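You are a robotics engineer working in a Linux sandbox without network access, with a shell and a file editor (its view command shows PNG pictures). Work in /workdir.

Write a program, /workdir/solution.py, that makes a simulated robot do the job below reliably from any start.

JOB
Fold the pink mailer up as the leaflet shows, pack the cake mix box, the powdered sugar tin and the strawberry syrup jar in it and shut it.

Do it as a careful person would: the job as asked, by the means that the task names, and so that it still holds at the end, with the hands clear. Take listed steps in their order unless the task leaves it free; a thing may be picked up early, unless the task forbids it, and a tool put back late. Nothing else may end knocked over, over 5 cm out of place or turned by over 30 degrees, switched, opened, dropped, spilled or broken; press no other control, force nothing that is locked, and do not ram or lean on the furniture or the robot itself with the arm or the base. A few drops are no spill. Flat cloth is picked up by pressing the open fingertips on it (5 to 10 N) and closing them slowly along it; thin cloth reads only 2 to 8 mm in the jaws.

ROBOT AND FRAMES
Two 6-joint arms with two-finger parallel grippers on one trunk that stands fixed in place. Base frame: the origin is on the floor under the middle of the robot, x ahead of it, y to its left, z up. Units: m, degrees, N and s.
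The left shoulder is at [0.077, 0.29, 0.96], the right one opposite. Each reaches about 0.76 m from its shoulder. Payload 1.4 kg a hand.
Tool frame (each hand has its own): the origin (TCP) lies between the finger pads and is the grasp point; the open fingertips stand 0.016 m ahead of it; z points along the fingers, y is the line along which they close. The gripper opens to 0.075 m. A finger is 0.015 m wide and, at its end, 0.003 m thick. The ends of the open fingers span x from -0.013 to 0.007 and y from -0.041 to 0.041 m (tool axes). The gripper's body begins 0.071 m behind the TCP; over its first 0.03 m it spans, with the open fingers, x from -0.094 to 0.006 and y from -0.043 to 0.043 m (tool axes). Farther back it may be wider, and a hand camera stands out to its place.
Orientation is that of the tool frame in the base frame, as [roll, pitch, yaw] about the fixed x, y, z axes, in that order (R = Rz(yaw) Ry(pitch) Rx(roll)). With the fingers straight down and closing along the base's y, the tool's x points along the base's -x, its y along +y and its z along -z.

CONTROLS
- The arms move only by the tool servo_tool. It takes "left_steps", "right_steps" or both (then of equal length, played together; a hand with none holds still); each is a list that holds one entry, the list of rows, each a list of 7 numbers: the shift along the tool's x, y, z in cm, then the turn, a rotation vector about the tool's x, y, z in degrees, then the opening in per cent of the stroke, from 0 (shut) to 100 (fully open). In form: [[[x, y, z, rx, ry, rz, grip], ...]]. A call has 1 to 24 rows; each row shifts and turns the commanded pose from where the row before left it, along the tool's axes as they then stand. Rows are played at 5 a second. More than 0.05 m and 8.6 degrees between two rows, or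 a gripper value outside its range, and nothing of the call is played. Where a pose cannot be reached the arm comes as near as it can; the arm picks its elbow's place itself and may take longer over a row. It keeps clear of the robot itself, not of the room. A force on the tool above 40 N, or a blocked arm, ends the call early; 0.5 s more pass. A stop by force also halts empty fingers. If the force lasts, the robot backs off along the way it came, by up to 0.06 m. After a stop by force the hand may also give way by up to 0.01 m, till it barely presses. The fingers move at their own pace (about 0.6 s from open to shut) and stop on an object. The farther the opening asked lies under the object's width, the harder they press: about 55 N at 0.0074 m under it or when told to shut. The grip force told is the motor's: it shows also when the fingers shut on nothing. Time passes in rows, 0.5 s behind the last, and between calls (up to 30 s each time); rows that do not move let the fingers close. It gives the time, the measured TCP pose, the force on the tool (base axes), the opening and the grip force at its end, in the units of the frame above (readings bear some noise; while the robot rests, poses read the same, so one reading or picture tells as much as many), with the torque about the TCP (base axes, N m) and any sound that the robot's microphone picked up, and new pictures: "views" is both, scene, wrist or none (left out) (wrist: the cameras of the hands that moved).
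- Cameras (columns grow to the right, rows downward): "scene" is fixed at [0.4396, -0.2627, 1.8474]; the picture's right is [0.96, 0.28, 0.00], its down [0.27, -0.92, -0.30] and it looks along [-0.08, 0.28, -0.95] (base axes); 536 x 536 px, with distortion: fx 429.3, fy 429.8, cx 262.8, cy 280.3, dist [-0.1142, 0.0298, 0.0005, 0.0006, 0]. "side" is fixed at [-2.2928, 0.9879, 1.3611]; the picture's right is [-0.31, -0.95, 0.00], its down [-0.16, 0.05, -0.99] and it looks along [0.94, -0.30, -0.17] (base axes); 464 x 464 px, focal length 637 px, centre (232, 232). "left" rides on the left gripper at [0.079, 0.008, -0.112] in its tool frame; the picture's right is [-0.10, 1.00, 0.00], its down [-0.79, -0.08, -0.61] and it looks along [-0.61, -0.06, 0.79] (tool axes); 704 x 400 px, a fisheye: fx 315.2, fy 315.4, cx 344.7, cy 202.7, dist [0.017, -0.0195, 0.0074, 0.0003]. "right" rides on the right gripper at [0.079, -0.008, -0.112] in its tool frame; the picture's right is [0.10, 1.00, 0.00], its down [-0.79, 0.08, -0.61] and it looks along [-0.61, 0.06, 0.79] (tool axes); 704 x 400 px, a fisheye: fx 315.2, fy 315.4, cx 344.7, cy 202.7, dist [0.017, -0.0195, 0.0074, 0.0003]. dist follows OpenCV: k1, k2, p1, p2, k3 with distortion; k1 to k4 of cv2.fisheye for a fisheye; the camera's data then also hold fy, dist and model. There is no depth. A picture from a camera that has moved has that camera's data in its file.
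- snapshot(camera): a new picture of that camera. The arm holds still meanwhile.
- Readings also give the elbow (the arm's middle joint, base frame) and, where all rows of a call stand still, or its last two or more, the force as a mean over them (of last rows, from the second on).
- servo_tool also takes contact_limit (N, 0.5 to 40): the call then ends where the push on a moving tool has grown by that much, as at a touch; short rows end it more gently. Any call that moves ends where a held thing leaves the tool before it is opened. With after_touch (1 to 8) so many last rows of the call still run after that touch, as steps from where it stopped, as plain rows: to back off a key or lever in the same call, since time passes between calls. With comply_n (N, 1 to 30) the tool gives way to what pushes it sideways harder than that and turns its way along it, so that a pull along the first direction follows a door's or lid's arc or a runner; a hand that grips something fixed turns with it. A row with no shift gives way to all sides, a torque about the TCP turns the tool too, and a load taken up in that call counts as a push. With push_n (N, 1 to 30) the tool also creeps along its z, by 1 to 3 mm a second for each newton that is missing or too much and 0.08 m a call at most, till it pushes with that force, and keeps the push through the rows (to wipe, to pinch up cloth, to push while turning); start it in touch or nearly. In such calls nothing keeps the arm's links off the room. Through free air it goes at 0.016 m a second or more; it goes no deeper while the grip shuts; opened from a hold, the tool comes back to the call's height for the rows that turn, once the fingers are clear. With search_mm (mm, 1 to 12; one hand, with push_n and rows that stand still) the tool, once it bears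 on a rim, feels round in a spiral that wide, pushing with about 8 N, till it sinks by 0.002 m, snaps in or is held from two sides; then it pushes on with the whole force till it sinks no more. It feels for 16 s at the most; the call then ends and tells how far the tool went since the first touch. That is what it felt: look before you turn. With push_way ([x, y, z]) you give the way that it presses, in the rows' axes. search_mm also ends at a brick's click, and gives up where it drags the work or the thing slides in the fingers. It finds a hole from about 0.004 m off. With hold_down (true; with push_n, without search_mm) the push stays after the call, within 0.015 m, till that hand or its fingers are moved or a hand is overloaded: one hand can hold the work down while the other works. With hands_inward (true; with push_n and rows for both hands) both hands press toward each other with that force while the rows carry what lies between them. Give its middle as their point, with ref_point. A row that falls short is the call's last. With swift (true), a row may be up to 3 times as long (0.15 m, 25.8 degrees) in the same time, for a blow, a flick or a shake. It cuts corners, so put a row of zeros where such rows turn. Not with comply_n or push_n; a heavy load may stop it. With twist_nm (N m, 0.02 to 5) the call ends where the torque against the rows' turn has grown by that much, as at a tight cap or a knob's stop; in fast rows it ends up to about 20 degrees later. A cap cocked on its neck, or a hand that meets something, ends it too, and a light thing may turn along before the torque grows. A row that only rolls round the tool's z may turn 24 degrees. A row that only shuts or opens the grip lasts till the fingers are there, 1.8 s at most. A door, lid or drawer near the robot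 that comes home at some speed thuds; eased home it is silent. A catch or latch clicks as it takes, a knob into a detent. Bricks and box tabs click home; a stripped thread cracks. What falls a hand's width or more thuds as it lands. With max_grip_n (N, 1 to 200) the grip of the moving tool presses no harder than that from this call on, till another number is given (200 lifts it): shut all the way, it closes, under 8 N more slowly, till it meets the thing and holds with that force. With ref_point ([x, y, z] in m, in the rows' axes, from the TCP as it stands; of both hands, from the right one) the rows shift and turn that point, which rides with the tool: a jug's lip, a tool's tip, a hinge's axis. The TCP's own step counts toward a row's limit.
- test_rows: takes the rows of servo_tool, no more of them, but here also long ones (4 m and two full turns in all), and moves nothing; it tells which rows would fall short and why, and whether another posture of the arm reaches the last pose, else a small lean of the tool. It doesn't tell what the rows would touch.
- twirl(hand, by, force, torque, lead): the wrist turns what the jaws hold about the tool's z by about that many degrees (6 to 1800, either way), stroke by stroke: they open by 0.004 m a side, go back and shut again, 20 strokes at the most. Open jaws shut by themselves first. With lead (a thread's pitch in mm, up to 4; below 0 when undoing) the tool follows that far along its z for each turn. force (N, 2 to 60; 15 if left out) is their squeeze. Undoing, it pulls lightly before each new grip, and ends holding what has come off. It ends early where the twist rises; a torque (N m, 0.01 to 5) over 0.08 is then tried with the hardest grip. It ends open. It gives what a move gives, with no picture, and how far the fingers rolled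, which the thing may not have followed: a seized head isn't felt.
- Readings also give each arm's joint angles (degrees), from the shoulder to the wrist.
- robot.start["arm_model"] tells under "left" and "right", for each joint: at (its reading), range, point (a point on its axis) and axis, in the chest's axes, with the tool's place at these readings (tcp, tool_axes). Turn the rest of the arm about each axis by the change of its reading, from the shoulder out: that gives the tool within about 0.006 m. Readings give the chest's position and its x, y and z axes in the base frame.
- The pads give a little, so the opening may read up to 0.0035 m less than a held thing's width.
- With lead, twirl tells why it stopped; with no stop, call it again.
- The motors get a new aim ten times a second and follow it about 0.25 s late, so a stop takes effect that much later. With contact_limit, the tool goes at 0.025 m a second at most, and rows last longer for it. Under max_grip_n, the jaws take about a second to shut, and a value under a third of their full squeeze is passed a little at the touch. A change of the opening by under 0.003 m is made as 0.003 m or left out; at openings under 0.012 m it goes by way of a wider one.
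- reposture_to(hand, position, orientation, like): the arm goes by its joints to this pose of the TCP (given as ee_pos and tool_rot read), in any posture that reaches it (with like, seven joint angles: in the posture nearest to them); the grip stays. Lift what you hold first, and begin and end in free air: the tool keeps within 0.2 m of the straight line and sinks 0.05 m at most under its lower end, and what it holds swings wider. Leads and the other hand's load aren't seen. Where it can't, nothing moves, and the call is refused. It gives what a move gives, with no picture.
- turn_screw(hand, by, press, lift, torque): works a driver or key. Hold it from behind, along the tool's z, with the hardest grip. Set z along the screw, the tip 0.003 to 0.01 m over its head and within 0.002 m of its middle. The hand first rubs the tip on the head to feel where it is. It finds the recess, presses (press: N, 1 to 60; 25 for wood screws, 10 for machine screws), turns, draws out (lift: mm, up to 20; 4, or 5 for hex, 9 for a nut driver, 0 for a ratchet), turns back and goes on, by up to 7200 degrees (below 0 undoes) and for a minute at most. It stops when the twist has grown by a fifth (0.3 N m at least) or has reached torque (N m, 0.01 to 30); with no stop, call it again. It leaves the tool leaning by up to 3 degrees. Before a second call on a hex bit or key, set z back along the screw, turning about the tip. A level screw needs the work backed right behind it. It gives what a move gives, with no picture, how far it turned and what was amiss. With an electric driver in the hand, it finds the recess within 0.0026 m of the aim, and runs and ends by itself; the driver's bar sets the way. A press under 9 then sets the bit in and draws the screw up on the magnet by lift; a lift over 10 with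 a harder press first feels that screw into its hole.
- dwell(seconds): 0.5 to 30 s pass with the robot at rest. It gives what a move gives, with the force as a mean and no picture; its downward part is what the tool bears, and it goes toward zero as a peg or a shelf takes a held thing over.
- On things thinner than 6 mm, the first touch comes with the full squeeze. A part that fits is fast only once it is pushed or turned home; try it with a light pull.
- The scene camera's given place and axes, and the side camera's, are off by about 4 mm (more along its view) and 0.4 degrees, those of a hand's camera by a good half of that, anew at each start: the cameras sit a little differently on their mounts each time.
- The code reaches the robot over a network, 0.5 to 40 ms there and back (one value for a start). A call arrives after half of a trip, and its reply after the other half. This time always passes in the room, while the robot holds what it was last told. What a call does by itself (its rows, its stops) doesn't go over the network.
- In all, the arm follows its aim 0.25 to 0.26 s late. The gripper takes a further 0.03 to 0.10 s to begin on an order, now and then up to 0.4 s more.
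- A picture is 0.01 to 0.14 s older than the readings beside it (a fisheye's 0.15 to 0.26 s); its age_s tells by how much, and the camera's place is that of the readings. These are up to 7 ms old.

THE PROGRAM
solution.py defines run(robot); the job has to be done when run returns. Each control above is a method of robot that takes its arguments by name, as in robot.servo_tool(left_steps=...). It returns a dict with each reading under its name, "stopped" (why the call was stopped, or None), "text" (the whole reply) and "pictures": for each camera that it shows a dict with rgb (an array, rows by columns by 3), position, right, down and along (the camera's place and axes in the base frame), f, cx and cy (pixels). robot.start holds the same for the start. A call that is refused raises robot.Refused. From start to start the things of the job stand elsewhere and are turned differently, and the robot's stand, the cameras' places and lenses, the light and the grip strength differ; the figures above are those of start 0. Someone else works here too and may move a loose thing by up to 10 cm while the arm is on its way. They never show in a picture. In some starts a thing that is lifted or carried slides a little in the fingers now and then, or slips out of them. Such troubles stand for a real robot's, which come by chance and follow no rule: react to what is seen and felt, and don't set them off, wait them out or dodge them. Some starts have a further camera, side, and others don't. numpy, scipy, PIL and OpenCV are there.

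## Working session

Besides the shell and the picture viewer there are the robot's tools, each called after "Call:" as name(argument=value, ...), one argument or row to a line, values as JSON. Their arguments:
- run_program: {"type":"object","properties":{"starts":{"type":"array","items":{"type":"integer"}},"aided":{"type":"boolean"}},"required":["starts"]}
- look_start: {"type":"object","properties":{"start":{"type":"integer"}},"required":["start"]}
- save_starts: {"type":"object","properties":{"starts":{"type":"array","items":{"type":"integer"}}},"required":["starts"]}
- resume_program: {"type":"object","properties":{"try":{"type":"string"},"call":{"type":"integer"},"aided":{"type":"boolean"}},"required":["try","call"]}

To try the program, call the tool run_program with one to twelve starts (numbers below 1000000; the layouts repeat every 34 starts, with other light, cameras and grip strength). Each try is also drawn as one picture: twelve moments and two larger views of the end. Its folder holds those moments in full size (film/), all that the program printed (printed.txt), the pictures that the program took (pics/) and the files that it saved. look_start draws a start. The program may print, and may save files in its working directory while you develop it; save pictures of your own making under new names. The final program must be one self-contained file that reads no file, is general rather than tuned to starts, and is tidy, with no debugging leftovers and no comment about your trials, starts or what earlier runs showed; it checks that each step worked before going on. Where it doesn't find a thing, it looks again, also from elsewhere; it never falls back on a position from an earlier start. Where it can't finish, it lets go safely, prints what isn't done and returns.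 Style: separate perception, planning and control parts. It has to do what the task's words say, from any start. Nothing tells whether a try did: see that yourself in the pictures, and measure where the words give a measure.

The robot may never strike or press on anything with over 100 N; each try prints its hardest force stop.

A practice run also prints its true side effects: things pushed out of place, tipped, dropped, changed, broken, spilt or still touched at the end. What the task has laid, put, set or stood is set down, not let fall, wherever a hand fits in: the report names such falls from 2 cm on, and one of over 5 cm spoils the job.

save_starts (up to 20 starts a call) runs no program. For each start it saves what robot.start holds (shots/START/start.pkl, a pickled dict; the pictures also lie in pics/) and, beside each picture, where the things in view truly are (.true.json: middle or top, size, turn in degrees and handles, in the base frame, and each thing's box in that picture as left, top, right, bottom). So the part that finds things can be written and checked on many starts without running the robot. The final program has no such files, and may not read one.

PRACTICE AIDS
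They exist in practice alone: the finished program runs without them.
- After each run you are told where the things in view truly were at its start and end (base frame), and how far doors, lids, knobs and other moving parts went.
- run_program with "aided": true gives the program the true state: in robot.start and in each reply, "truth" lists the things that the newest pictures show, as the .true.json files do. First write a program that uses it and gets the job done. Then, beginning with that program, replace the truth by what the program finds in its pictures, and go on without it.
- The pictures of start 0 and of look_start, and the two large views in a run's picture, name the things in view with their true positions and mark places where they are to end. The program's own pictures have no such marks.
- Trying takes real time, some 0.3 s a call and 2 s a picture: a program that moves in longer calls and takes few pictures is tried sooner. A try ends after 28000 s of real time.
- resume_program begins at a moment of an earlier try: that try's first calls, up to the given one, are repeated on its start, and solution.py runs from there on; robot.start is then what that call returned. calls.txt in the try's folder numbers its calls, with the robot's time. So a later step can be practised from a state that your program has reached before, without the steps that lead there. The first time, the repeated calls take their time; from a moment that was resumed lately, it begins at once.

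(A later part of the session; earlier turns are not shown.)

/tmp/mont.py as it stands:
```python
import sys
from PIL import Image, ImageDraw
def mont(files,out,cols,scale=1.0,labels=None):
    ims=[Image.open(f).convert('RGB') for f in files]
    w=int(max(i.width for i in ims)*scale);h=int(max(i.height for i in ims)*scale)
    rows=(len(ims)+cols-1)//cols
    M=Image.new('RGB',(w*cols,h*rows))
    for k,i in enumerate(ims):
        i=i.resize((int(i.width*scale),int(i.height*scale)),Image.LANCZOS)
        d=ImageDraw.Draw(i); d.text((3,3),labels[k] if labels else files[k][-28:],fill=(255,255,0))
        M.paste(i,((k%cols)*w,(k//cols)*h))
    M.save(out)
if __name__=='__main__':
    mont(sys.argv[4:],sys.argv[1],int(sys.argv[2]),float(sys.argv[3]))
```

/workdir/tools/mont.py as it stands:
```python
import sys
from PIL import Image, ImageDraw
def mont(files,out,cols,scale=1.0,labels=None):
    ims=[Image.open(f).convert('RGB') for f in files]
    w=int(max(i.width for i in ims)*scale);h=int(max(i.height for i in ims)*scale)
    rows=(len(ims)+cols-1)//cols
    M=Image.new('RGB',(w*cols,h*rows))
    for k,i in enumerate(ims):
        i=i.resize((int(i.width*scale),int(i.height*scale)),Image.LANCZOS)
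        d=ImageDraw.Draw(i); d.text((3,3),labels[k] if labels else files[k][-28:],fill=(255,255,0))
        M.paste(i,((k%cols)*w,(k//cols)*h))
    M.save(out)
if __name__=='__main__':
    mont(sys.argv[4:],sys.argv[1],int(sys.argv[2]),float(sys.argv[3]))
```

View /workdir/v/m1.png

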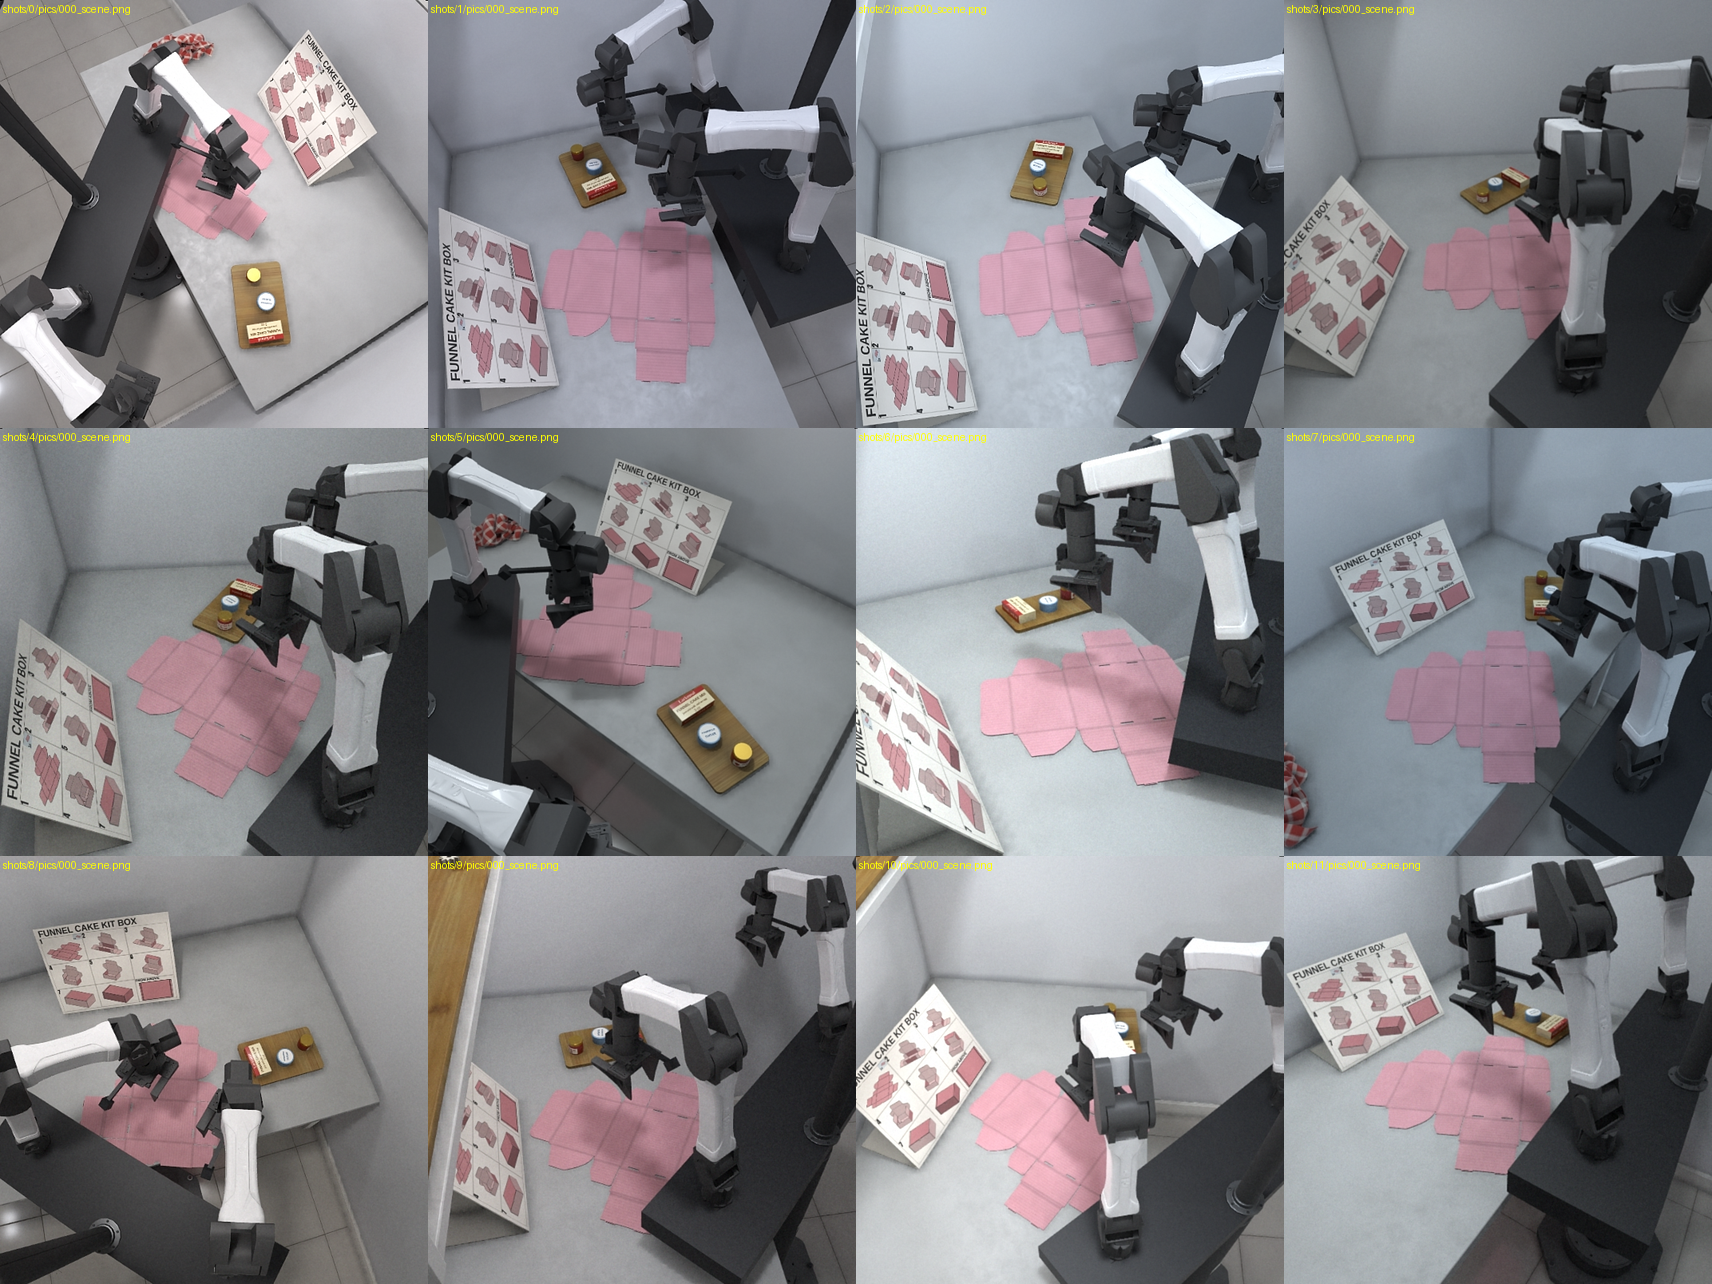

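View /workdir/v/m2.png

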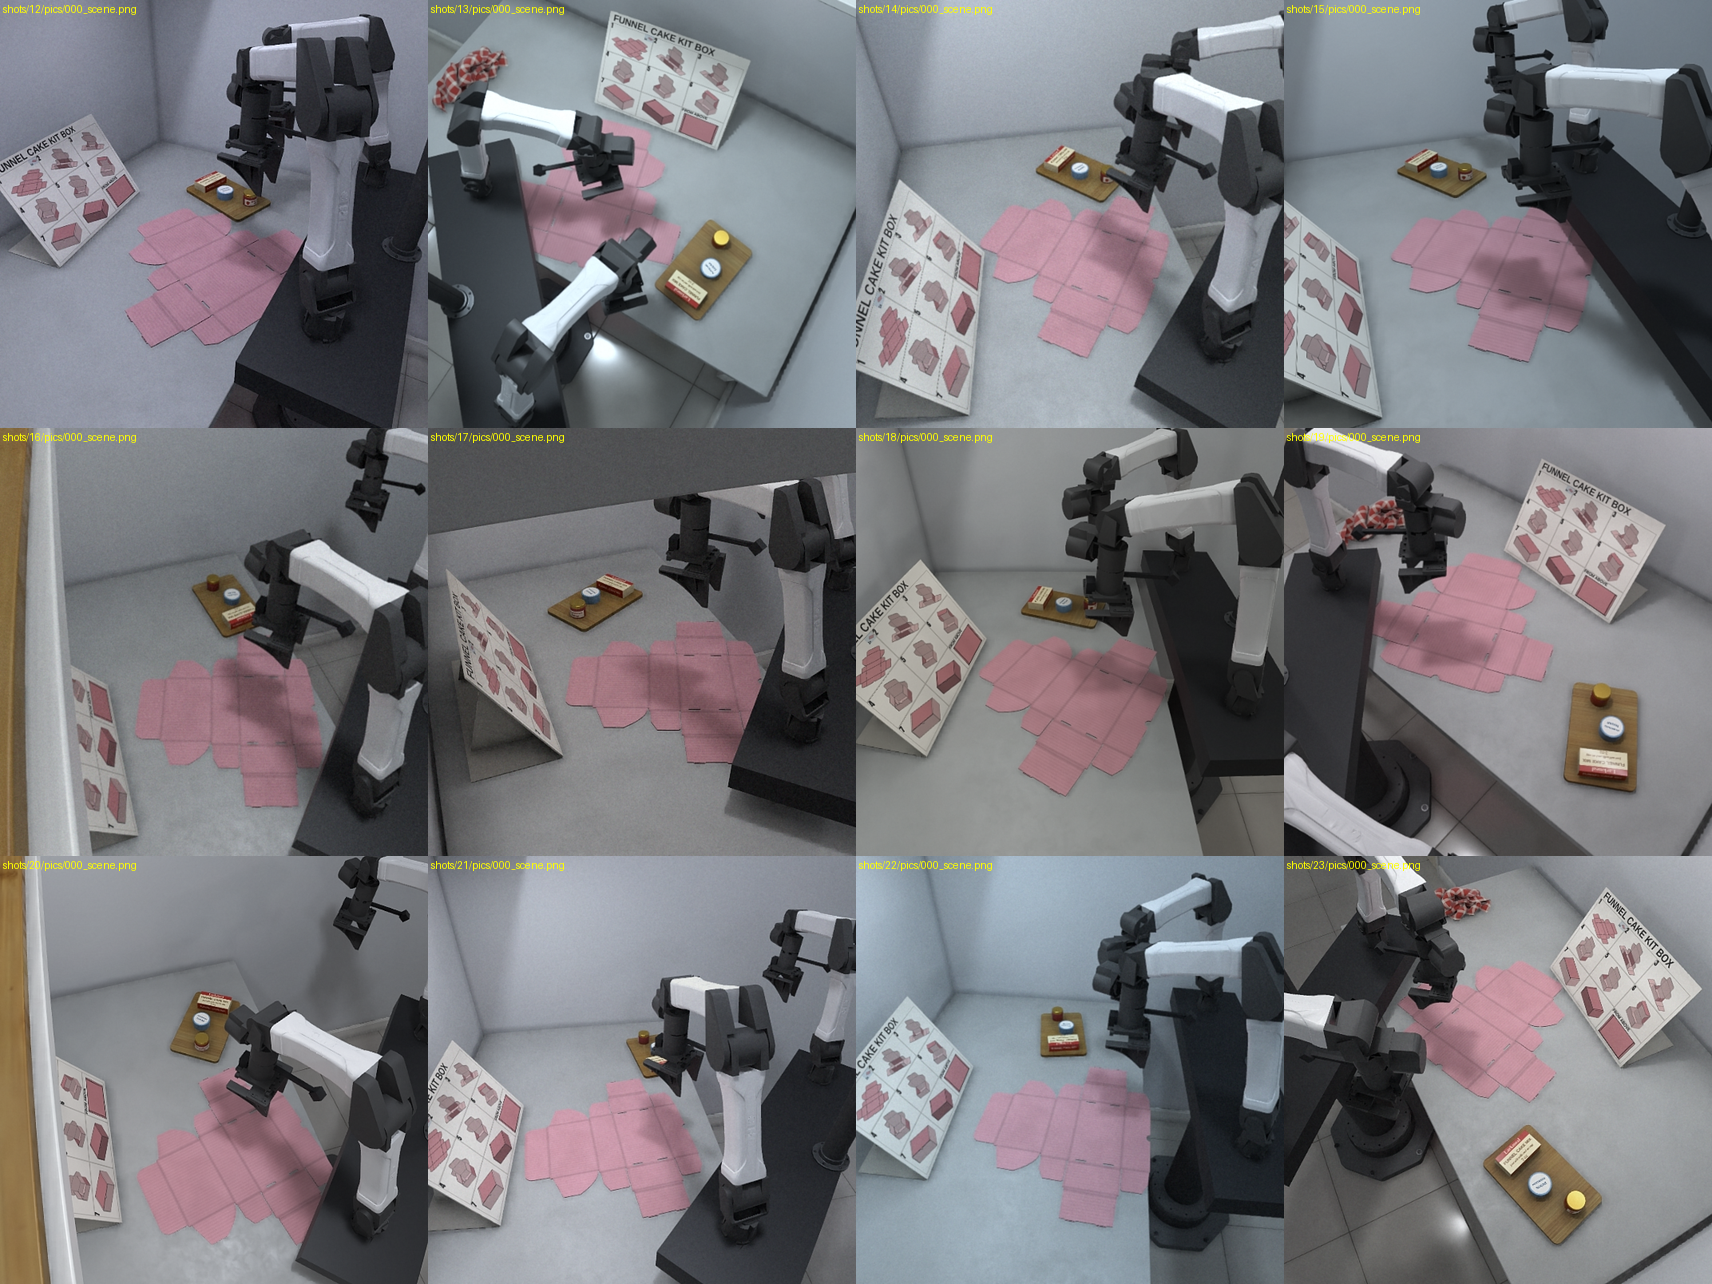

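View /workdir/v/m3.png

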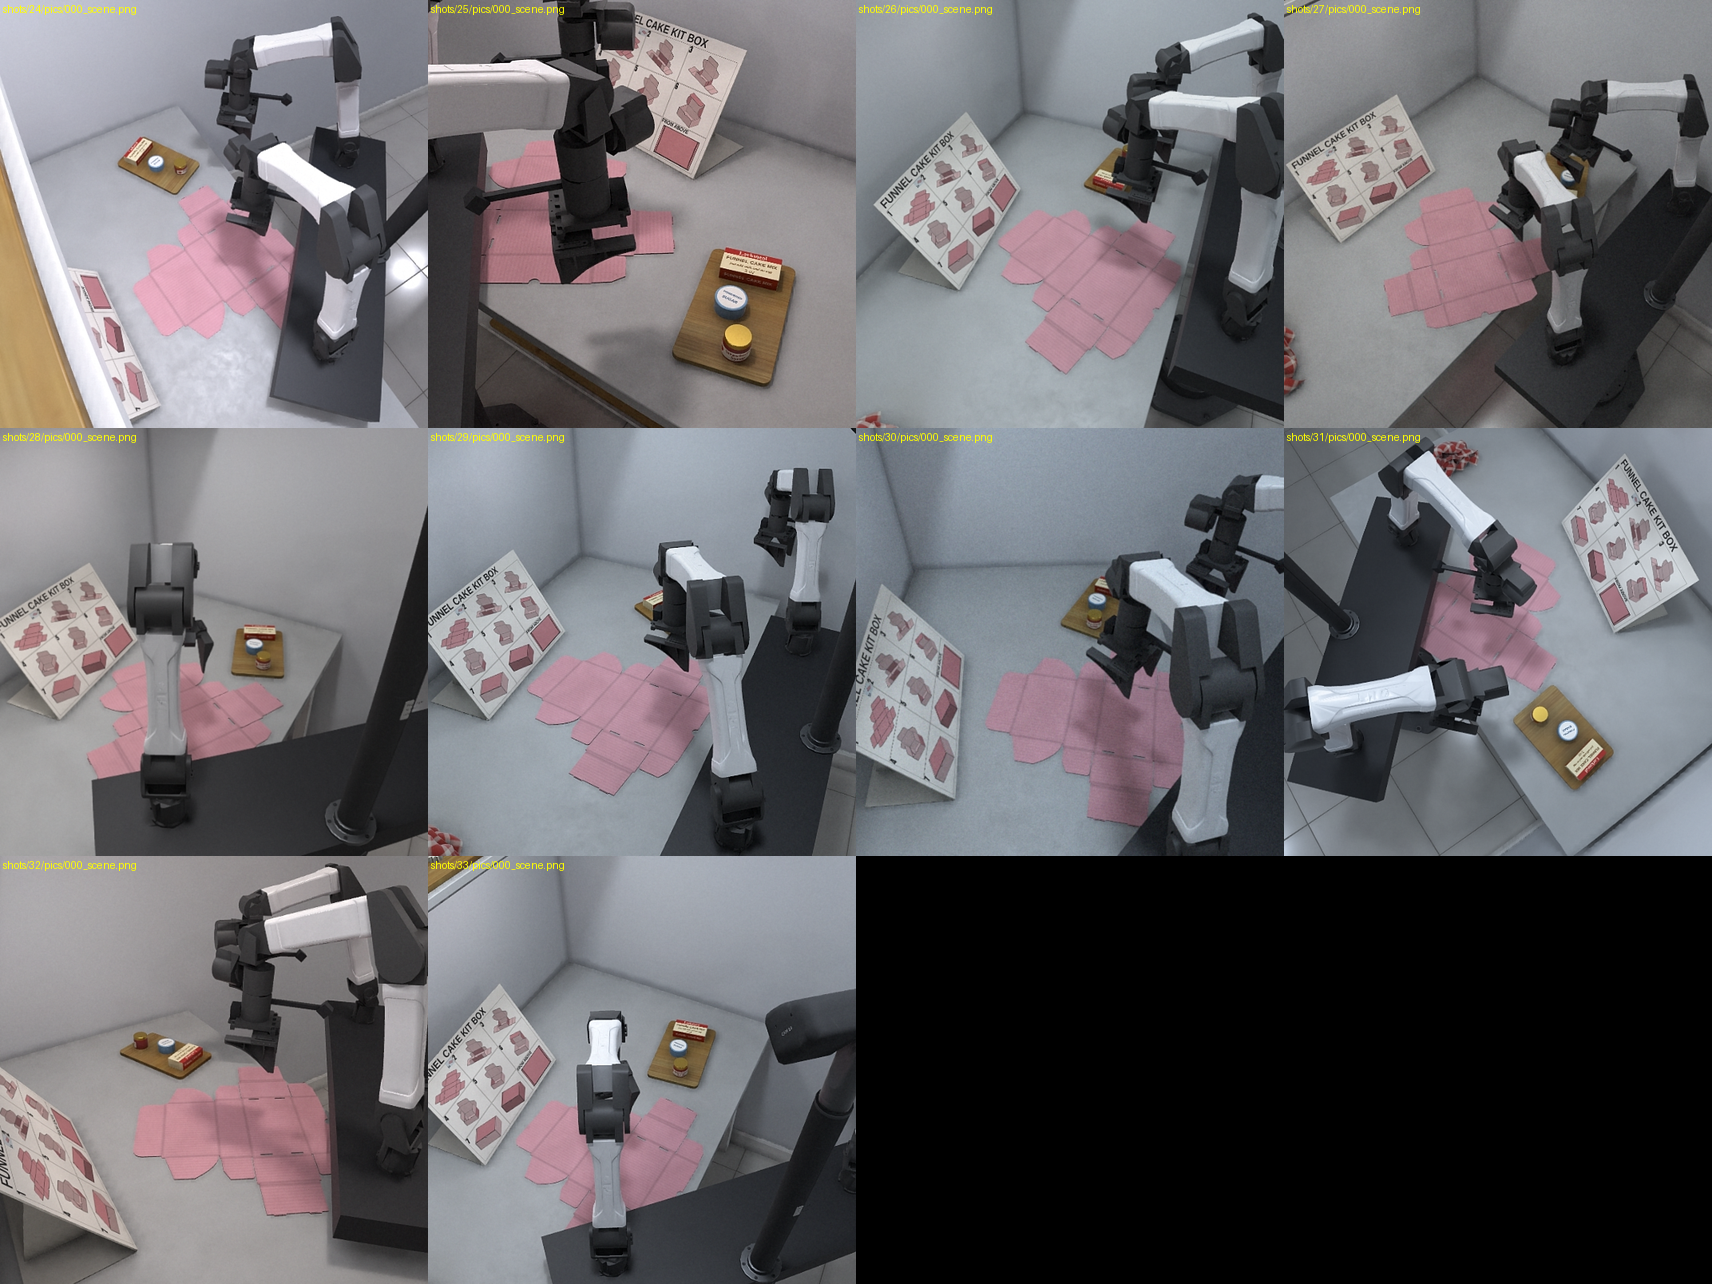

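```bash
cd /workdir; python3 - <<'E'
import json,pickle,glob,numpy as np
from collections import defaultdict
D=defaultdict(list)
names=set()
for s in range(34):
    T={}
    for f in glob.glob(f'shots/{s}/pics/*.true.json'):
        for t in json.load(open(f))['things']: T[t['name']]=t
    m=T['pink mailer']; 
    w=T['pink mailer front wall']['pivot'];b=T['pink mailer lid']['pivot'] if 'pink mailer lid' in T else None
    a=np.radians(m['yaw'])
    if b is not None:
        d=np.array(b)-np.array(w); a=np.arctan2(d[1],d[0])-np.pi/2
    R=np.array([[np.cos(a),np.sin(a),0],[-np.sin(a),np.cos(a),0],[0,0,1]]); c=np.array(m['centre'])
    for n,t in T.items():
        names.add(n)
        if 'mailer' in n:
            for k in('centre','pivot','top'):
                if k in t: D[n,k].append(R@(np.array(t[k])-c))
            if 'axis' in t: D[n,'axis'].append(R@np.array(t['axis'])/1000)
            if 'handles' in t: D[n,'h'].append(R@(np.array(t['handles'][0])-c))
            if 'shut_open' in t: D[n,'so'].append(np.array(t['shut_open']+[t['now']])/1000)
for k in sorted(D): print(k,len(D[k]),np.round(np.mean(D[k],0)*1000,1),np.round(np.std(D[k],0)*1000,1))
print(names)
from PIL import Image
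im=Image.open('shots/13/pics/000_scene.png').crop((195,5,415,195)).resize((1320,1140),Image.LANCZOS); im.save('v/leaf.png')
for s in range(34):
    st=pickle.load(open(f'shots/{s}/start.pkl','rb'))
    p=st['pictures']['scene']
    print(s,p['position'],p['f'],st['left_ee_pos'],st['right_ee_pos'],st['chest position'])
E
```

```text
('pink mailer', 'centre') 34 [0. 0. 0.] [0. 0. 0.]
('pink mailer back wall', 'axis') 34 [1. 0. 0.] [0. 0. 0.]
('pink mailer back wall', 'centre') 34 [  0.  103.2   0. ] [0.5 0.4 0. ]
('pink mailer back wall', 'pivot') 34 [ 0.  66.5  0. ] [0.4 0.4 0. ]
('pink mailer back wall', 'so') 34 [90.  0.  0.] [0. 0. 0.]
('pink mailer front wall', 'axis') 34 [-1. -0.  0.] [0. 0. 0.]
('pink mailer front wall', 'centre') 34 [-1.000e-01 -1.028e+02  0.000e+00] [0.6 0.3 0. ]
('pink mailer front wall', 'pivot') 34 [  0.  -66.5   0. ] [0.4 0.4 0. ]
('pink mailer front wall', 'so') 34 [90.  0.  0.] [0. 0. 0.]
('pink mailer inside', 'top') 34 [-0.1  3.9  2. ] [0.4 0.4 0. ]
('pink mailer left back ear', 'axis') 27 [-0.  1.  0.] [0. 0. 0.]
('pink mailer left back ear', 'centre') 27 [-135.   101.8    0. ] [0.5 0.6 0. ]
('pink mailer left back ear', 'h') 27 [-159.4   97.8    0. ] [0.5 0.6 0. ]
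('pink mailer left back ear', 'pivot') 27 [-105.   103.7    0. ] [0.5 0.5 0. ]
('pink mailer left back ear', 'so') 27 [90.  0.  0.] [0. 0. 0.]
('pink mailer left front ear', 'axis') 29 [-0.  1.  0.] [0. 0. 0.]
('pink mailer left front ear', 'centre') 29 [-135.2 -101.8    0. ] [0.6 0.5 0. ]
('pink mailer left front ear', 'h') 29 [-159.5  -97.8    0. ] [0.5 0.7 0. ]
('pink mailer left front ear', 'pivot') 29 [-105.  -103.8    0. ] [0.6 0.5 0. ]
('pink mailer left front ear', 'so') 29 [90.  0.  0.] [0. 0. 0.]
('pink mailer left inner wall', 'axis') 14 [-0.  1.  0.] [0. 0. 0.]
('pink mailer left inner wall', 'centre') 14 [-224.1    0.     0. ] [0.3 0.7 0. ]
('pink mailer left inner wall', 'h') 14 [-2.524e+02  1.000e-01  0.000e+00] [0.4 0.8 0. ]
('pink mailer left inner wall', 'pivot') 14 [-188.2   -0.     0. ] [0.4 0.6 0. ]
('pink mailer left inner wall', 'so') 14 [90.  0.  0.] [0. 0. 0.]
('pink mailer left lid wing', 'axis') 5 [-0.  1.  0.] [0. 0. 0.]
('pink mailer left lid wing', 'centre') 5 [-124.4  204.8    0. ] [0.7 0.5 0. ]
('pink mailer left lid wing', 'h') 5 [-153.2  218.4    0. ] [0.7 0.4 0. ]
('pink mailer left lid wing', 'pivot') 5 [-96.9 202.5   0. ] [0.6 0.3 0. ]
('pink mailer left lid wing', 'so') 5 [90.  0.  0.] [0. 0. 0.]
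('pink mailer left outer wall', 'axis') 33 [-0.  1.  0.] [0. 0. 0.]
('pink mailer left outer wall', 'centre') 33 [-145.   -0.    0.] [0.4 0.6 0. ]
('pink mailer left outer wall', 'pivot') 33 [-108.3    0.     0. ] [0.4 0.4 0. ]
('pink mailer left outer wall', 'so') 33 [90.  0.  0.] [0. 0. 0.]
('pink mailer left wall top', 'axis') 24 [-0.  1.  0.] [0. 0. 0.]
('pink mailer left wall top', 'centre') 24 [-1.848e+02 -1.000e-01  0.000e+00] [0.4 0.7 0. ]
('pink mailer left wall top', 'pivot') 24 [-1.814e+02 -1.000e-01  0.000e+00] [0.4 0.7 0. ]
('pink mailer left wall top', 'so') 24 [90.  0.  0.] [0. 0. 0.]
('pink mailer lid', 'axis') 13 [1. 0. 0.] [0. 0. 0.]
('pink mailer lid', 'centre') 13 [1.000e-01 2.046e+02 0.000e+00] [0.7 0.3 0. ]
('pink mailer lid', 'pivot') 13 [1.000e-01 1.394e+02 0.000e+00] [0.4 0.4 0. ]
('pink mailer lid', 'so') 13 [90.  0.  0.] [0. 0. 0.]
('pink mailer right back ear', 'axis') 30 [ 0. -1.  0.] [0. 0. 0.]
('pink mailer right back ear', 'centre') 30 [135.  101.6   0. ] [0.4 0.6 0. ]
('pink mailer right back ear', 'h') 30 [159.3  97.6   0. ] [0.5 0.6 0. ]
('pink mailer right back ear', 'pivot') 30 [104.9 103.7   0. ] [0.4 0.5 0. ]
('pink mailer right back ear', 'so') 30 [90.  0.  0.] [0. 0. 0.]
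('pink mailer right front ear', 'axis') 31 [ 0. -1.  0.] [0. 0. 0.]
('pink mailer right front ear', 'centre') 31 [ 135.1 -101.8    0. ] [0.5 0.6 0. ]
('pink mailer right front ear', 'h') 31 [159.4 -97.9   0. ] [0.5 0.7 0. ]
('pink mailer right front ear', 'pivot') 31 [ 104.8 -103.8    0. ] [0.6 0.5 0. ]
('pink mailer right front ear', 'so') 31 [90.  0.  0.] [0. 0. 0.]
('pink mailer right inner wall', 'axis') 20 [ 0. -1.  0.] [0. 0. 0.]
('pink mailer right inner wall', 'centre') 20 [ 2.239e+02 -1.000e-01  0.000e+00] [0.3 0.8 0. ]
('pink mailer right inner wall', 'h') 20 [ 2.523e+02 -2.000e-01  0.000e+00] [0.4 0.8 0. ]
('pink mailer right inner wall', 'pivot') 20 [ 1.879e+02 -1.000e-01  0.000e+00] [0.4 0.6 0. ]
('pink mailer right inner wall', 'so') 20 [90.  0.  0.] [0. 0. 0.]
('pink mailer right lid wing', 'axis') 9 [ 0. -1.  0.] [0. 0. 0.]
('pink mailer right lid wing', 'centre') 9 [124.8 205.2   0. ] [0.6 0.3 0. ]
('pink mailer right lid wing', 'h') 9 [153.1 218.3   0. ] [0.7 0.3 0. ]
('pink mailer right lid wing', 'pivot') 9 [ 97.  202.7   0. ] [0.8 0.4 0. ]
('pink mailer right lid wing', 'so') 9 [90.  0.  0.] [0. 0. 0.]
('pink mailer right outer wall', 'axis') 34 [ 0. -1.  0.] [0. 0. 0.]
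('pink mailer right outer wall', 'centre') 34 [ 1.449e+02 -1.000e-01  0.000e+00] [0.4 0.6 0. ]
('pink mailer right outer wall', 'pivot') 34 [108.3  -0.    0. ] [0.4 0.5 0. ]
('pink mailer right outer wall', 'so') 34 [90.  0.  0.] [0. 0. 0.]
('pink mailer right wall top', 'axis') 30 [ 0. -1.  0.] [0. 0. 0.]
('pink mailer right wall top', 'centre') 30 [184.7  -0.2   0. ] [0.4 0.7 0. ]
('pink mailer right wall top', 'pivot') 30 [181.2  -0.2   0. ] [0.4 0.7 0. ]
('pink mailer right wall top', 'so') 30 [90.  0.  0.] [0. 0. 0.]
{'pink mailer right outer wall', 'pink mailer lid', 'pink mailer right wall top', 'pink mailer right lid wing', 'pink mailer left inner wall', 'pink mailer right inner wall', 'small goods board', 'pink mailer left front ear', 'strawberry syrup jar', 'pink mailer', 'powdered sugar tin', 'pink mailer inside', 'cake mix box', 'pink mailer right front ear', 'pink mailer back wall', 'pink mailer left back ear', 'pink mailer left wall top', 'pink mailer front wall', 'pink mailer right back ear', 'pink mailer left outer wall', 'pink mailer left lid wing'}
0 [ 0.4396 -0.2627  1.8474] 429.3 [0.306, 0.1262, 0.951] [0.2694, -0.4524, 0.986] [-0.0001, 0.0, 0.9599]
1 [0.5384 0.6006 1.6433] 438.9 [0.2983, 0.1548, 0.9738] [0.355, -0.1721, 0.9514] [-0.0001, -0.0001, 0.9601]
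2 [0.2364 0.5381 1.6824] 449.2 [0.3036, 0.1429, 0.9982] [0.3016, -0.1405, 0.972] [-0.0, 0.0001, 0.9601]
3 [-0.0104  0.6162  1.5038] 427.0 [0.2686, 0.0511, 0.951] [0.3214, -0.2284, 0.9782] [0.0002, -0.0001, 0.9602]
4 [0.0463 0.6571 1.5451] 498.9 [0.3112, 0.1143, 0.9508] [0.376, -0.179, 0.9514] [-0.0, -0.0001, 0.9599]
5 [ 0.3899 -0.5565  1.7102] 546.9 [0.2959, 0.1575, 0.9736] [0.2864, -0.4312, 1.0059] [0.0001, 0.0002, 0.9599]
6 [0.1606 0.971  1.3771] 546.1 [0.3583, 0.1646, 0.9507] [0.3077, -0.1223, 0.9505] [0.0003, 0.0001, 0.9601]
7 [0.0988 0.6945 1.5309] 427.7 [0.3064, 0.1242, 0.952] [0.2583, -0.0859, 0.9971] [0.0001, 0.0001, 0.96]
8 [ 0.1849 -0.1857  1.7976] 428.9 [0.322, 0.0951, 0.951] [0.3008, -0.143, 0.9773] [-0.0, -0.0, 0.96]
9 [-0.1973  0.8988  1.8292] 661.1 [0.3208, 0.2307, 0.9737] [0.3596, -0.4712, 0.9527] [0.0001, 0.0, 0.96]
10 [-0.1708  0.6264  1.8498] 599.7 [0.3061, 0.1348, 0.9516] [0.3487, -0.181, 0.9508] [-0.0002, 0.0, 0.9599]
11 [-0.0192  0.7368  1.344 ] 440.5 [0.3592, 0.1609, 0.9511] [0.3102, -0.1163, 0.9511] [-0.0002, 0.0001, 0.9597]
12 [0.0404 0.7304 1.3565] 444.2 [0.2582, 0.0842, 0.9929] [0.3011, -0.1414, 1.0057] [0.0, -0.0002, 0.9599]
13 [ 0.3438 -0.3213  2.0837] 608.9 [0.3401, 0.1969, 0.9503] [0.3198, -0.0876, 0.951] [0.0001, -0.0001, 0.9601]
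14 [0.1055 0.7405 1.5487] 491.5 [0.3074, 0.1323, 0.9878] [0.359, -0.1625, 0.9513] [-0.0002, -0.0002, 0.96]
15 [0.5655 0.5416 1.3948] 498.1 [0.2652, -0.0479, 0.9541] [0.159, -0.5435, 0.9802] [0.0, 0.0001, 0.9599]
16 [0.2241 0.6601 1.6241] 482.0 [0.3105, 0.1192, 0.9995] [0.252, -0.4763, 1.0099] [0.0001, -0.0, 0.96]
17 [0.0697 1.0746 1.5881] 661.1 [0.3012, 0.143, 1.0227] [0.3216, -0.5259, 0.9517] [0.0, 0.0001, 0.96]
18 [0.423  0.7806 1.4388] 438.4 [0.3085, 0.1294, 0.9506] [0.3081, -0.1226, 0.9736] [-0.0001, 0.0001, 0.9599]
19 [ 0.4333 -0.5752  1.6975] 561.7 [0.2871, 0.1699, 0.9905] [0.3356, -0.5109, 0.953] [0.0, -0.0, 0.9599]
20 [0.2856 0.621  1.7442] 495.4 [0.3602, 0.1634, 0.951] [0.3465, -0.4967, 0.9512] [0.0001, -0.0001, 0.9601]
21 [0.0176 0.6889 1.5032] 433.5 [0.323, 0.0751, 0.9533] [0.2484, -0.4837, 1.0167] [-0.0001, -0.0001, 0.9601]
22 [0.4161 0.7793 1.4772] 419.5 [0.3157, 0.1092, 0.951] [0.3112, -0.1125, 0.9516] [0.0, 0.0, 0.96]
23 [ 0.68   -0.4851  1.6801] 494.9 [0.3241, 0.0891, 0.9507] [0.3305, -0.2166, 0.9775] [0.0001, -0.0001, 0.96]
24 [0.2977 0.5091 1.6916] 427.8 [0.2697, 0.0432, 0.9511] [0.3706, -0.2587, 0.9503] [0.0001, -0.0001, 0.9602]
25 [ 0.3261 -0.6006  1.4471] 642.2 [0.332, 0.2127, 0.9709] [0.3154, -0.1008, 0.9504] [-0.0, 0.0001, 0.9601]
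26 [0.2474 0.7613 1.5165] 446.8 [0.3083, 0.1269, 0.9513] [0.3123, -0.1178, 0.9508] [-0.0, 0.0001, 0.96]
27 [-0.0531  0.6728  1.9108] 546.2 [0.3075, 0.1307, 0.975] [0.3081, -0.121, 0.9958] [0.0, 0.0001, 0.9599]
28 [-0.369   0.3416  1.4858] 505.4 [0.3396, 0.1999, 0.9508] [0.3482, -0.4952, 0.952] [-0.0002, -0.0001, 0.9601]
29 [0.0034 0.8061 1.646 ] 611.6 [0.2653, -0.05, 0.9554] [0.185, -0.6286, 0.9509] [0.0, 0.0001, 0.96]
30 [0.0823 0.5711 1.5754] 514.8 [0.322, 0.0892, 0.952] [0.3076, -0.2476, 0.98] [-0.0, -0.0, 0.9599]
31 [ 0.4324 -0.2668  1.8048] 464.1 [0.3191, 0.105, 0.9506] [0.2905, -0.1646, 0.9803] [-0.0001, 0.0, 0.9601]
32 [0.2776 0.8215 1.3622] 477.3 [0.3072, 0.1349, 0.9516] [0.3549, -0.1727, 0.9509] [0.0, 0.0, 0.9601]
33 [-0.3742  0.3944  1.949 ] 661.1 [0.3735, 0.1946, 0.9507] [0.3356, -0.511, 0.9521] [0.0001, 0.0, 0.96]
```

View /workdir/v/leaf.png

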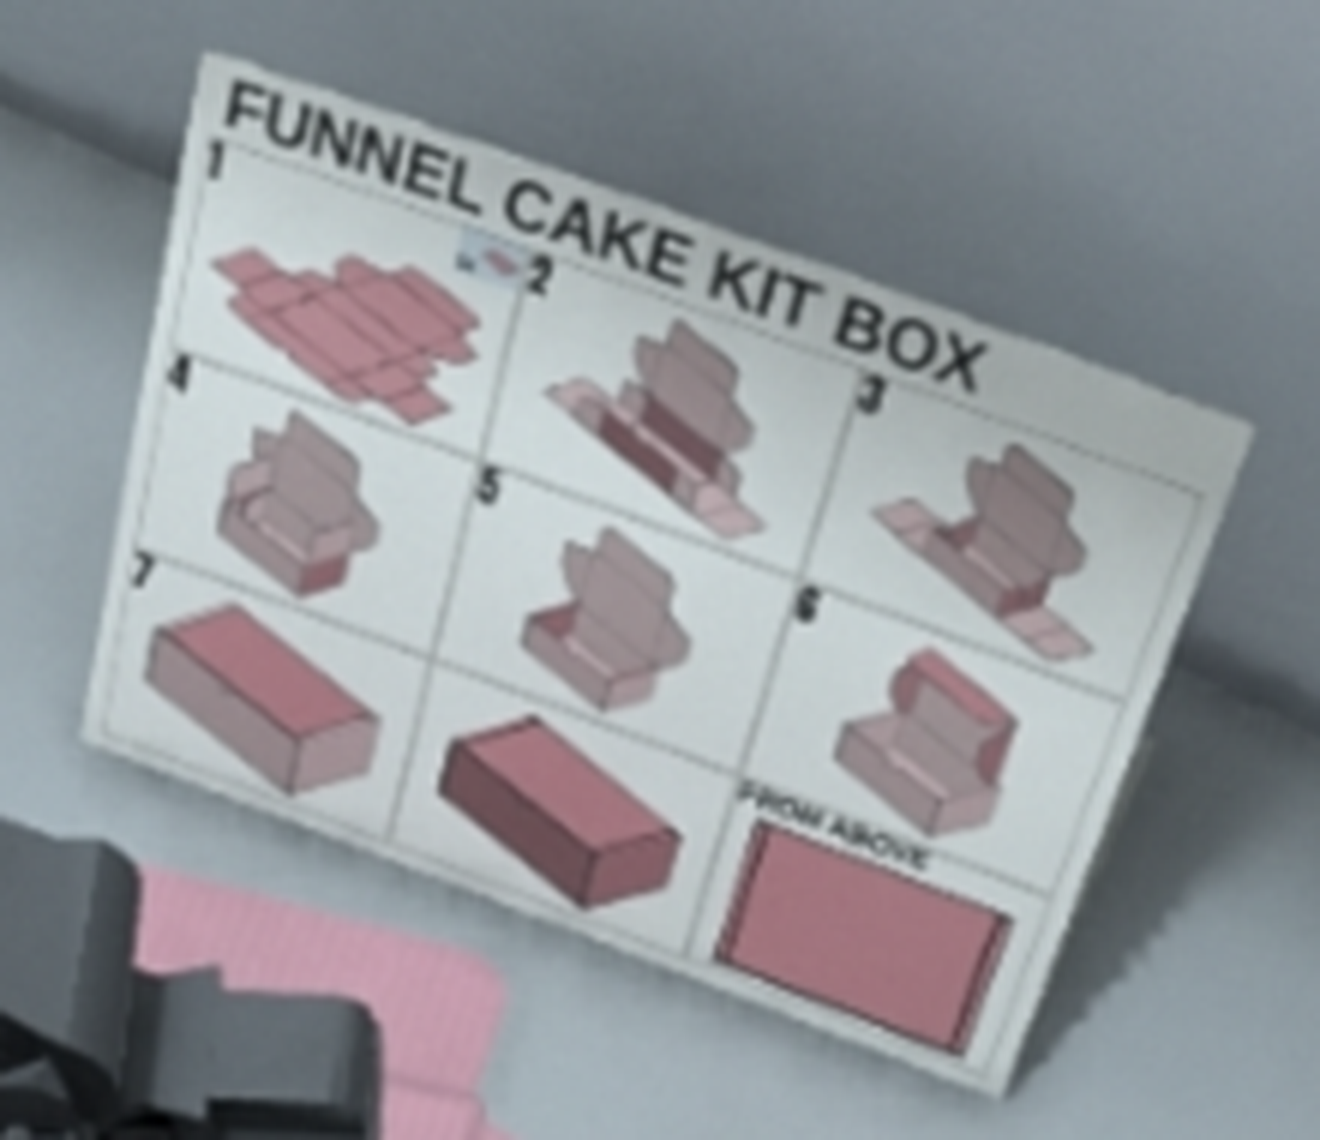

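```bash
cd /workdir
cat > solution.py <<'E'
import os, sys, time
import numpy as np
from scipy.spatial.transform import Rotation as Rot

def pose(r, h):
    return np.array(r[h+'_ee_pos']), Rot.from_euler('xyz', r[h+'_tool_rot'], degrees=True)

def rows(p0, R0, p1, R1, g, step=0.04, ang=8):
    n = int(max(1, np.ceil(np.linalg.norm(p1-p0)/step), np.ceil(np.degrees((R0.inv()*R1).magnitude())/ang)))
    rv = (R0.inv()*R1).as_rotvec()/n
    out = []; R = R0
    for i in range(n):
        out.append(list(R.inv().apply((p1-p0)/n)*100)+list(np.degrees(rv))+[g])
        R = R*Rot.from_rotvec(rv)
    return out

def run(robot):
    print(os.getcwd(), sys.version, os.cpu_count())
    s = robot.start
    cmd = {h: pose(s, h) for h in ('left', 'right')}
    def go(h, p, R, g=100, **k):
        p = np.array(p, float)
        t = time.time()
        r = getattr(robot, 'servo_tool')(**{h+'_steps': [rows(*cmd[h], p, R, g)]}, **k)
        cmd[h] = (p, R)
        q, Q = pose(r, h)
        print('go', h, p, 'err', np.round((q-p)*1000, 1), np.round(np.degrees((Q*R.inv()).as_rotvec()), 1), r[h+'_force'], 'real', round(time.time()-t, 2), 't', r['t'])
        return r
    D = Rot.from_euler('xyz', [180, 0, 180], degrees=True)
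    r = go('left', [0.40, 0.25, 0.95], D, views='both')
    print(r['text']); print(r.keys())
    r = go('left', [0.40, 0.25, 0.95], D)
    r = go('left', [0.40, 0.25, 0.95], D)
    r = go('right', [0.40, -0.25, 0.95], D)
    r = go('right', [0.40, -0.25, 0.85], D, views='wrist')
    r = go('right', [0.40, -0.25, 0.85], D)
    r = go('right', [0.40, -0.25, 0.851], D)
    r = go('right', [0.40, -0.25, 0.852], D)
    r = go('right', [0.40, -0.25, 0.853], D)
    r = go('right', [0.40, -0.25, 0.855], D)
    r = go('right', [0.40, -0.25, 0.860], D)
    r = go('right', [0.40, -0.25, 0.80], D, g=0, views='both')
    r = go('right', [0.40, -0.25, 0.80], D, g=50, views='wrist')
    r = go('right', [0.40, -0.25, 0.95], D)
    r = go('left', [0.45, 0.0, 0.95], D, views='wrist')
    r = go('left', [0.58, 0.05, 0.95], D, views='wrist')
    r = go('left', [0.45, 0.0, 0.85], D, views='wrist')
    r = go('left', [0.35, 0.0, 0.85], D, views='wrist')
    r = robot.test_rows(left_steps=[[[0,0,0,0,60,0,100],[0,0,0,0,0,150,100]]])
    print(r['text'], r.keys())
E
```

```text
(no output)
```

Call:
run_program(
  starts=[29],
  aided=true,
)

```text
start 29: the program ran to its end; ended at 21 s after 19 calls; force stops 0; side effects: none; picture: runs/003_start29/film.png
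truly, at the start (base frame, m): pink mailer middle [0.373, -0.021, 0.741], turned -95.0 degrees; cake mix box middle [0.547, -0.507, 0.766], turned -116.0 degrees; pink mailer inside top [0.377, -0.021, 0.743], turned -95.0 degrees; powdered sugar tin middle [0.475, -0.45, 0.766], turned -131.0 degrees; strawberry syrup jar middle [0.388, -0.436, 0.773], turned -119.0 degrees; pink mailer front wall middle [0.271, -0.012, 0.741], turned to 0.0 degrees (shut 90.0, open 0.0); pink mailer right front ear middle [0.261, -0.147, 0.741], turned to -0.0 degrees (shut 90.0, open 0.0); pink mailer right outer wall middle [0.361, -0.166, 0.741], turned to 0.0 degrees (shut 90.0, open 0.0); pink mailer left front ear middle [0.283, 0.122, 0.741], turned to -0.0 degrees (shut 90.0, open 0.0); pink mailer right wall top middle [0.358, -0.205, 0.741], turned to 0.0 degrees (shut 90.0, open 0.0); pink mailer left outer wall middle [0.385, 0.123, 0.741], turned to 0.0 degrees (shut 90.0, open 0.0); pink mailer back wall middle [0.476, -0.03, 0.741], turned to -0.0 degrees (shut 90.0, open 0.0); pink mailer right inner wall middle [0.355, -0.244, 0.741], turned to 0.0 degrees (shut 90.0, open 0.0); pink mailer right back ear middle [0.463, -0.164, 0.741], turned to 0.0 degrees (shut 90.0, open 0.0); pink mailer left wall top middle [0.389, 0.163, 0.741], turned to 0.0 degrees (shut 90.0, open 0.0); pink mailer left back ear middle [0.486, 0.105, 0.741], turned to 0.0 degrees (shut 90.0, open 0.0)
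truly, at the end (base frame, m): pink mailer middle [0.373, -0.021, 0.741], turned -95.0 degrees; cake mix box middle [0.547, -0.507, 0.766], turned -116.0 degrees; pink mailer inside top [0.377, -0.021, 0.743], turned -95.0 degrees; powdered sugar tin middle [0.475, -0.45, 0.766], turned -131.0 degrees; strawberry syrup jar middle [0.388, -0.436, 0.773], turned -119.0 degrees; pink mailer front wall middle [0.271, -0.012, 0.741], turned to 0.0 degrees (shut 90.0, open 0.0); pink mailer left front ear middle [0.283, 0.122, 0.741], turned to -0.0 degrees (shut 90.0, open 0.0); pink mailer right inner wall middle [0.355, -0.244, 0.741], turned to 0.0 degrees (shut 90.0, open 0.0); pink mailer right wall top middle [0.358, -0.205, 0.741], turned to 0.0 degrees (shut 90.0, open 0.0); pink mailer left outer wall middle [0.385, 0.123, 0.741], turned to 0.0 degrees (shut 90.0, open 0.0); pink mailer right outer wall middle [0.361, -0.166, 0.741], turned to 0.0 degrees (shut 90.0, open 0.0); pink mailer right back ear middle [0.463, -0.164, 0.741], turned to 0.0 degrees (shut 90.0, open 0.0); pink mailer left wall top middle [0.389, 0.163, 0.741], turned to 0.0 degrees (shut 90.0, open 0.0); pink mailer right front ear middle [0.261, -0.147, 0.741], turned to -0.0 degrees (shut 90.0, open 0.0); pink mailer left inner wall middle [0.392, 0.202, 0.741], turned to 0.0 degrees (shut 90.0, open 0.0); pink mailer right lid wing middle [0.567, -0.162, 0.741], turned to 0.0 degrees (shut 90.0, open 0.0)
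truly, parts that move: pink mailer front wall turns from 90 (shut) to 0 (open) degrees: 0 at the start, 0 to 0 on the way, 0 at the end; pink mailer right front ear turns from 90 (shut) to 0 (open) degrees: -0 at the start, -0 to -0 on the way, -0 at the end; pink mailer right outer wall turns from 90 (shut) to 0 (open) degrees: 0 at the start, 0 to 0 on the way, 0 at the end; pink mailer left front ear turns from 90 (shut) to 0 (open) degrees: -0 at the start, -0 to -0 on the way, -0 at the end; pink mailer right wall top turns from 90 (shut) to 0 (open) degrees: 0 at the start, 0 to 0 on the way, 0 at the end; pink mailer left outer wall turns from 90 (shut) to 0 (open) degrees: 0 at the start, 0 to 0 on the way, 0 at the end; pink mailer back wall turns from 90 (shut) to 0 (open) degrees: -0 at the start, -0 to -0 on the way, -0 at the end; pink mailer right inner wall turns from 90 (shut) to 0 (open) degrees: 0 at the start, 0 to 0 on the way, 0 at the end
0, 0.0001, 1.0]]
dict_keys(['stopped', 'text', 't', 'left_ee_pos', 'left_tool_rot', 'left_force', 'left_ft_torque', 'left_gripper_width', 'left_grip_force', 'left_joint angles', 'left_elbow', 'right_ee_pos', 'right_tool_rot', 'right_force', 'right_ft_torque', 'right_gripper_width', 'right_grip_force', 'right_joint angles', 'right_elbow', "left joints allow a turn about the tool's z of", 'chest position', 'chest axes', 'truth', 'pictures'])
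go left [0.4  0.25 0.95] err [-1.3  0.   1.4] [-0.4 -1.   0.9] [-1.7, 0.0, 0.2] real 0.58 t 3.1
go left [0.4  0.25 0.95] err [-1.2  0.   1.4] [-0.4 -1.   0.9] [-1.5, -0.2, -1.4] real 0.57 t 3.9
go right [ 0.4  -0.25  0.95] err [ 2.3 -1.6 -0.5] [ 0.4 -1.3  1.8] [-2.0, 0.7, -0.5] real 1.88 t 6.6
go right [ 0.4  -0.25  0.85] err [-7.5 -0.7 10. ] [0.2 1.2 0.7] [-0.5, -1.0, -0.1] real 1.36 t 7.8
go right [ 0.4  -0.25  0.85] err [-0.6  0.4  8.6] [ 0.3 -0.5  0.6] [0.0, -0.2, -0.2] real 0.65 t 8.6
go right [ 0.4   -0.25   0.851] err [-0.5  0.3  7.5] [ 0.3 -0.5  0.6] [0.1, 0.0, 1.6] real 0.55 t 9.3
go right [ 0.4   -0.25   0.852] err [-0.6  0.3  6.5] [ 0.3 -0.5  0.6] [-2.3, -0.9, -0.3] real 0.54 t 10.0
go right [ 0.4   -0.25   0.853] err [-0.6  0.3  5.5] [ 0.3 -0.5  0.6] [-0.2, -0.5, 0.5] real 0.54 t 10.8
go right [ 0.4   -0.25   0.855] err [-0.6  0.4  3.5] [ 0.3 -0.4  0.6] [-0.9, -0.2, -0.3] real 0.54 t 11.5
go right [ 0.4  -0.25  0.86] err [-1.7  0.  -1.2] [ 0.3 -0.1  0.6] [-1.6, -0.2, -0.6] real 0.61 t 12.4
go right [ 0.4  -0.25  0.8 ] err [-4.5 -0.1  7.1] [0.2 1.2 0.6] [0.3, 0.2, 0.2] real 1.5 t 13.3
go right [ 0.4  -0.25  0.8 ] err [1.9 0.9 5.6] [ 0.3 -0.3  0.7] [-0.1, 0.1, 0.3] real 1.28 t 14.3
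go right [ 0.4  -0.25  0.95] err [  0.7   0.1 -12.3] [0.2 1.  0.5] [0.2, -0.2, -0.6] real 1.09 t 15.8
go left [0.45 0.   0.95] err [-9.2 88.1  0.4] [-2.  -3.2 -1.2] [-3.2, 0.8, -0.6] real 1.71 t 17.4
go left [0.58 0.05 0.95] err [-134.5   36.6    1.6] [-2.4 -4.  -0.8] [-3.4, 1.2, -1.3] real 1.19 t 18.2
go left [0.45 0.   0.85] err [-154.4   50.3   -9.4] [ 1.6  2.8 -1.3] [2.6, -1.4, -0.2] real 1.71 t 19.7
go left [0.35 0.   0.85] err [-148.7   48.7   -5.8] [ 1.   1.5 -1.5] [0.6, -1.1, 0.2] real 1.74 t 20.9
left hand would fall short: row 1, 2 (row 1: joint 4 at its end (1 is at the shoulder); short by 0.001 m and 6.0 degrees; no clear posture reaches the last pose from here; it does with the tool turned by [-2.0, -14.0, 3.0] degrees about the base axes) dict_keys(['stopped', 'text', 'left hand would fall short', 'truth', 'pictures'])
```

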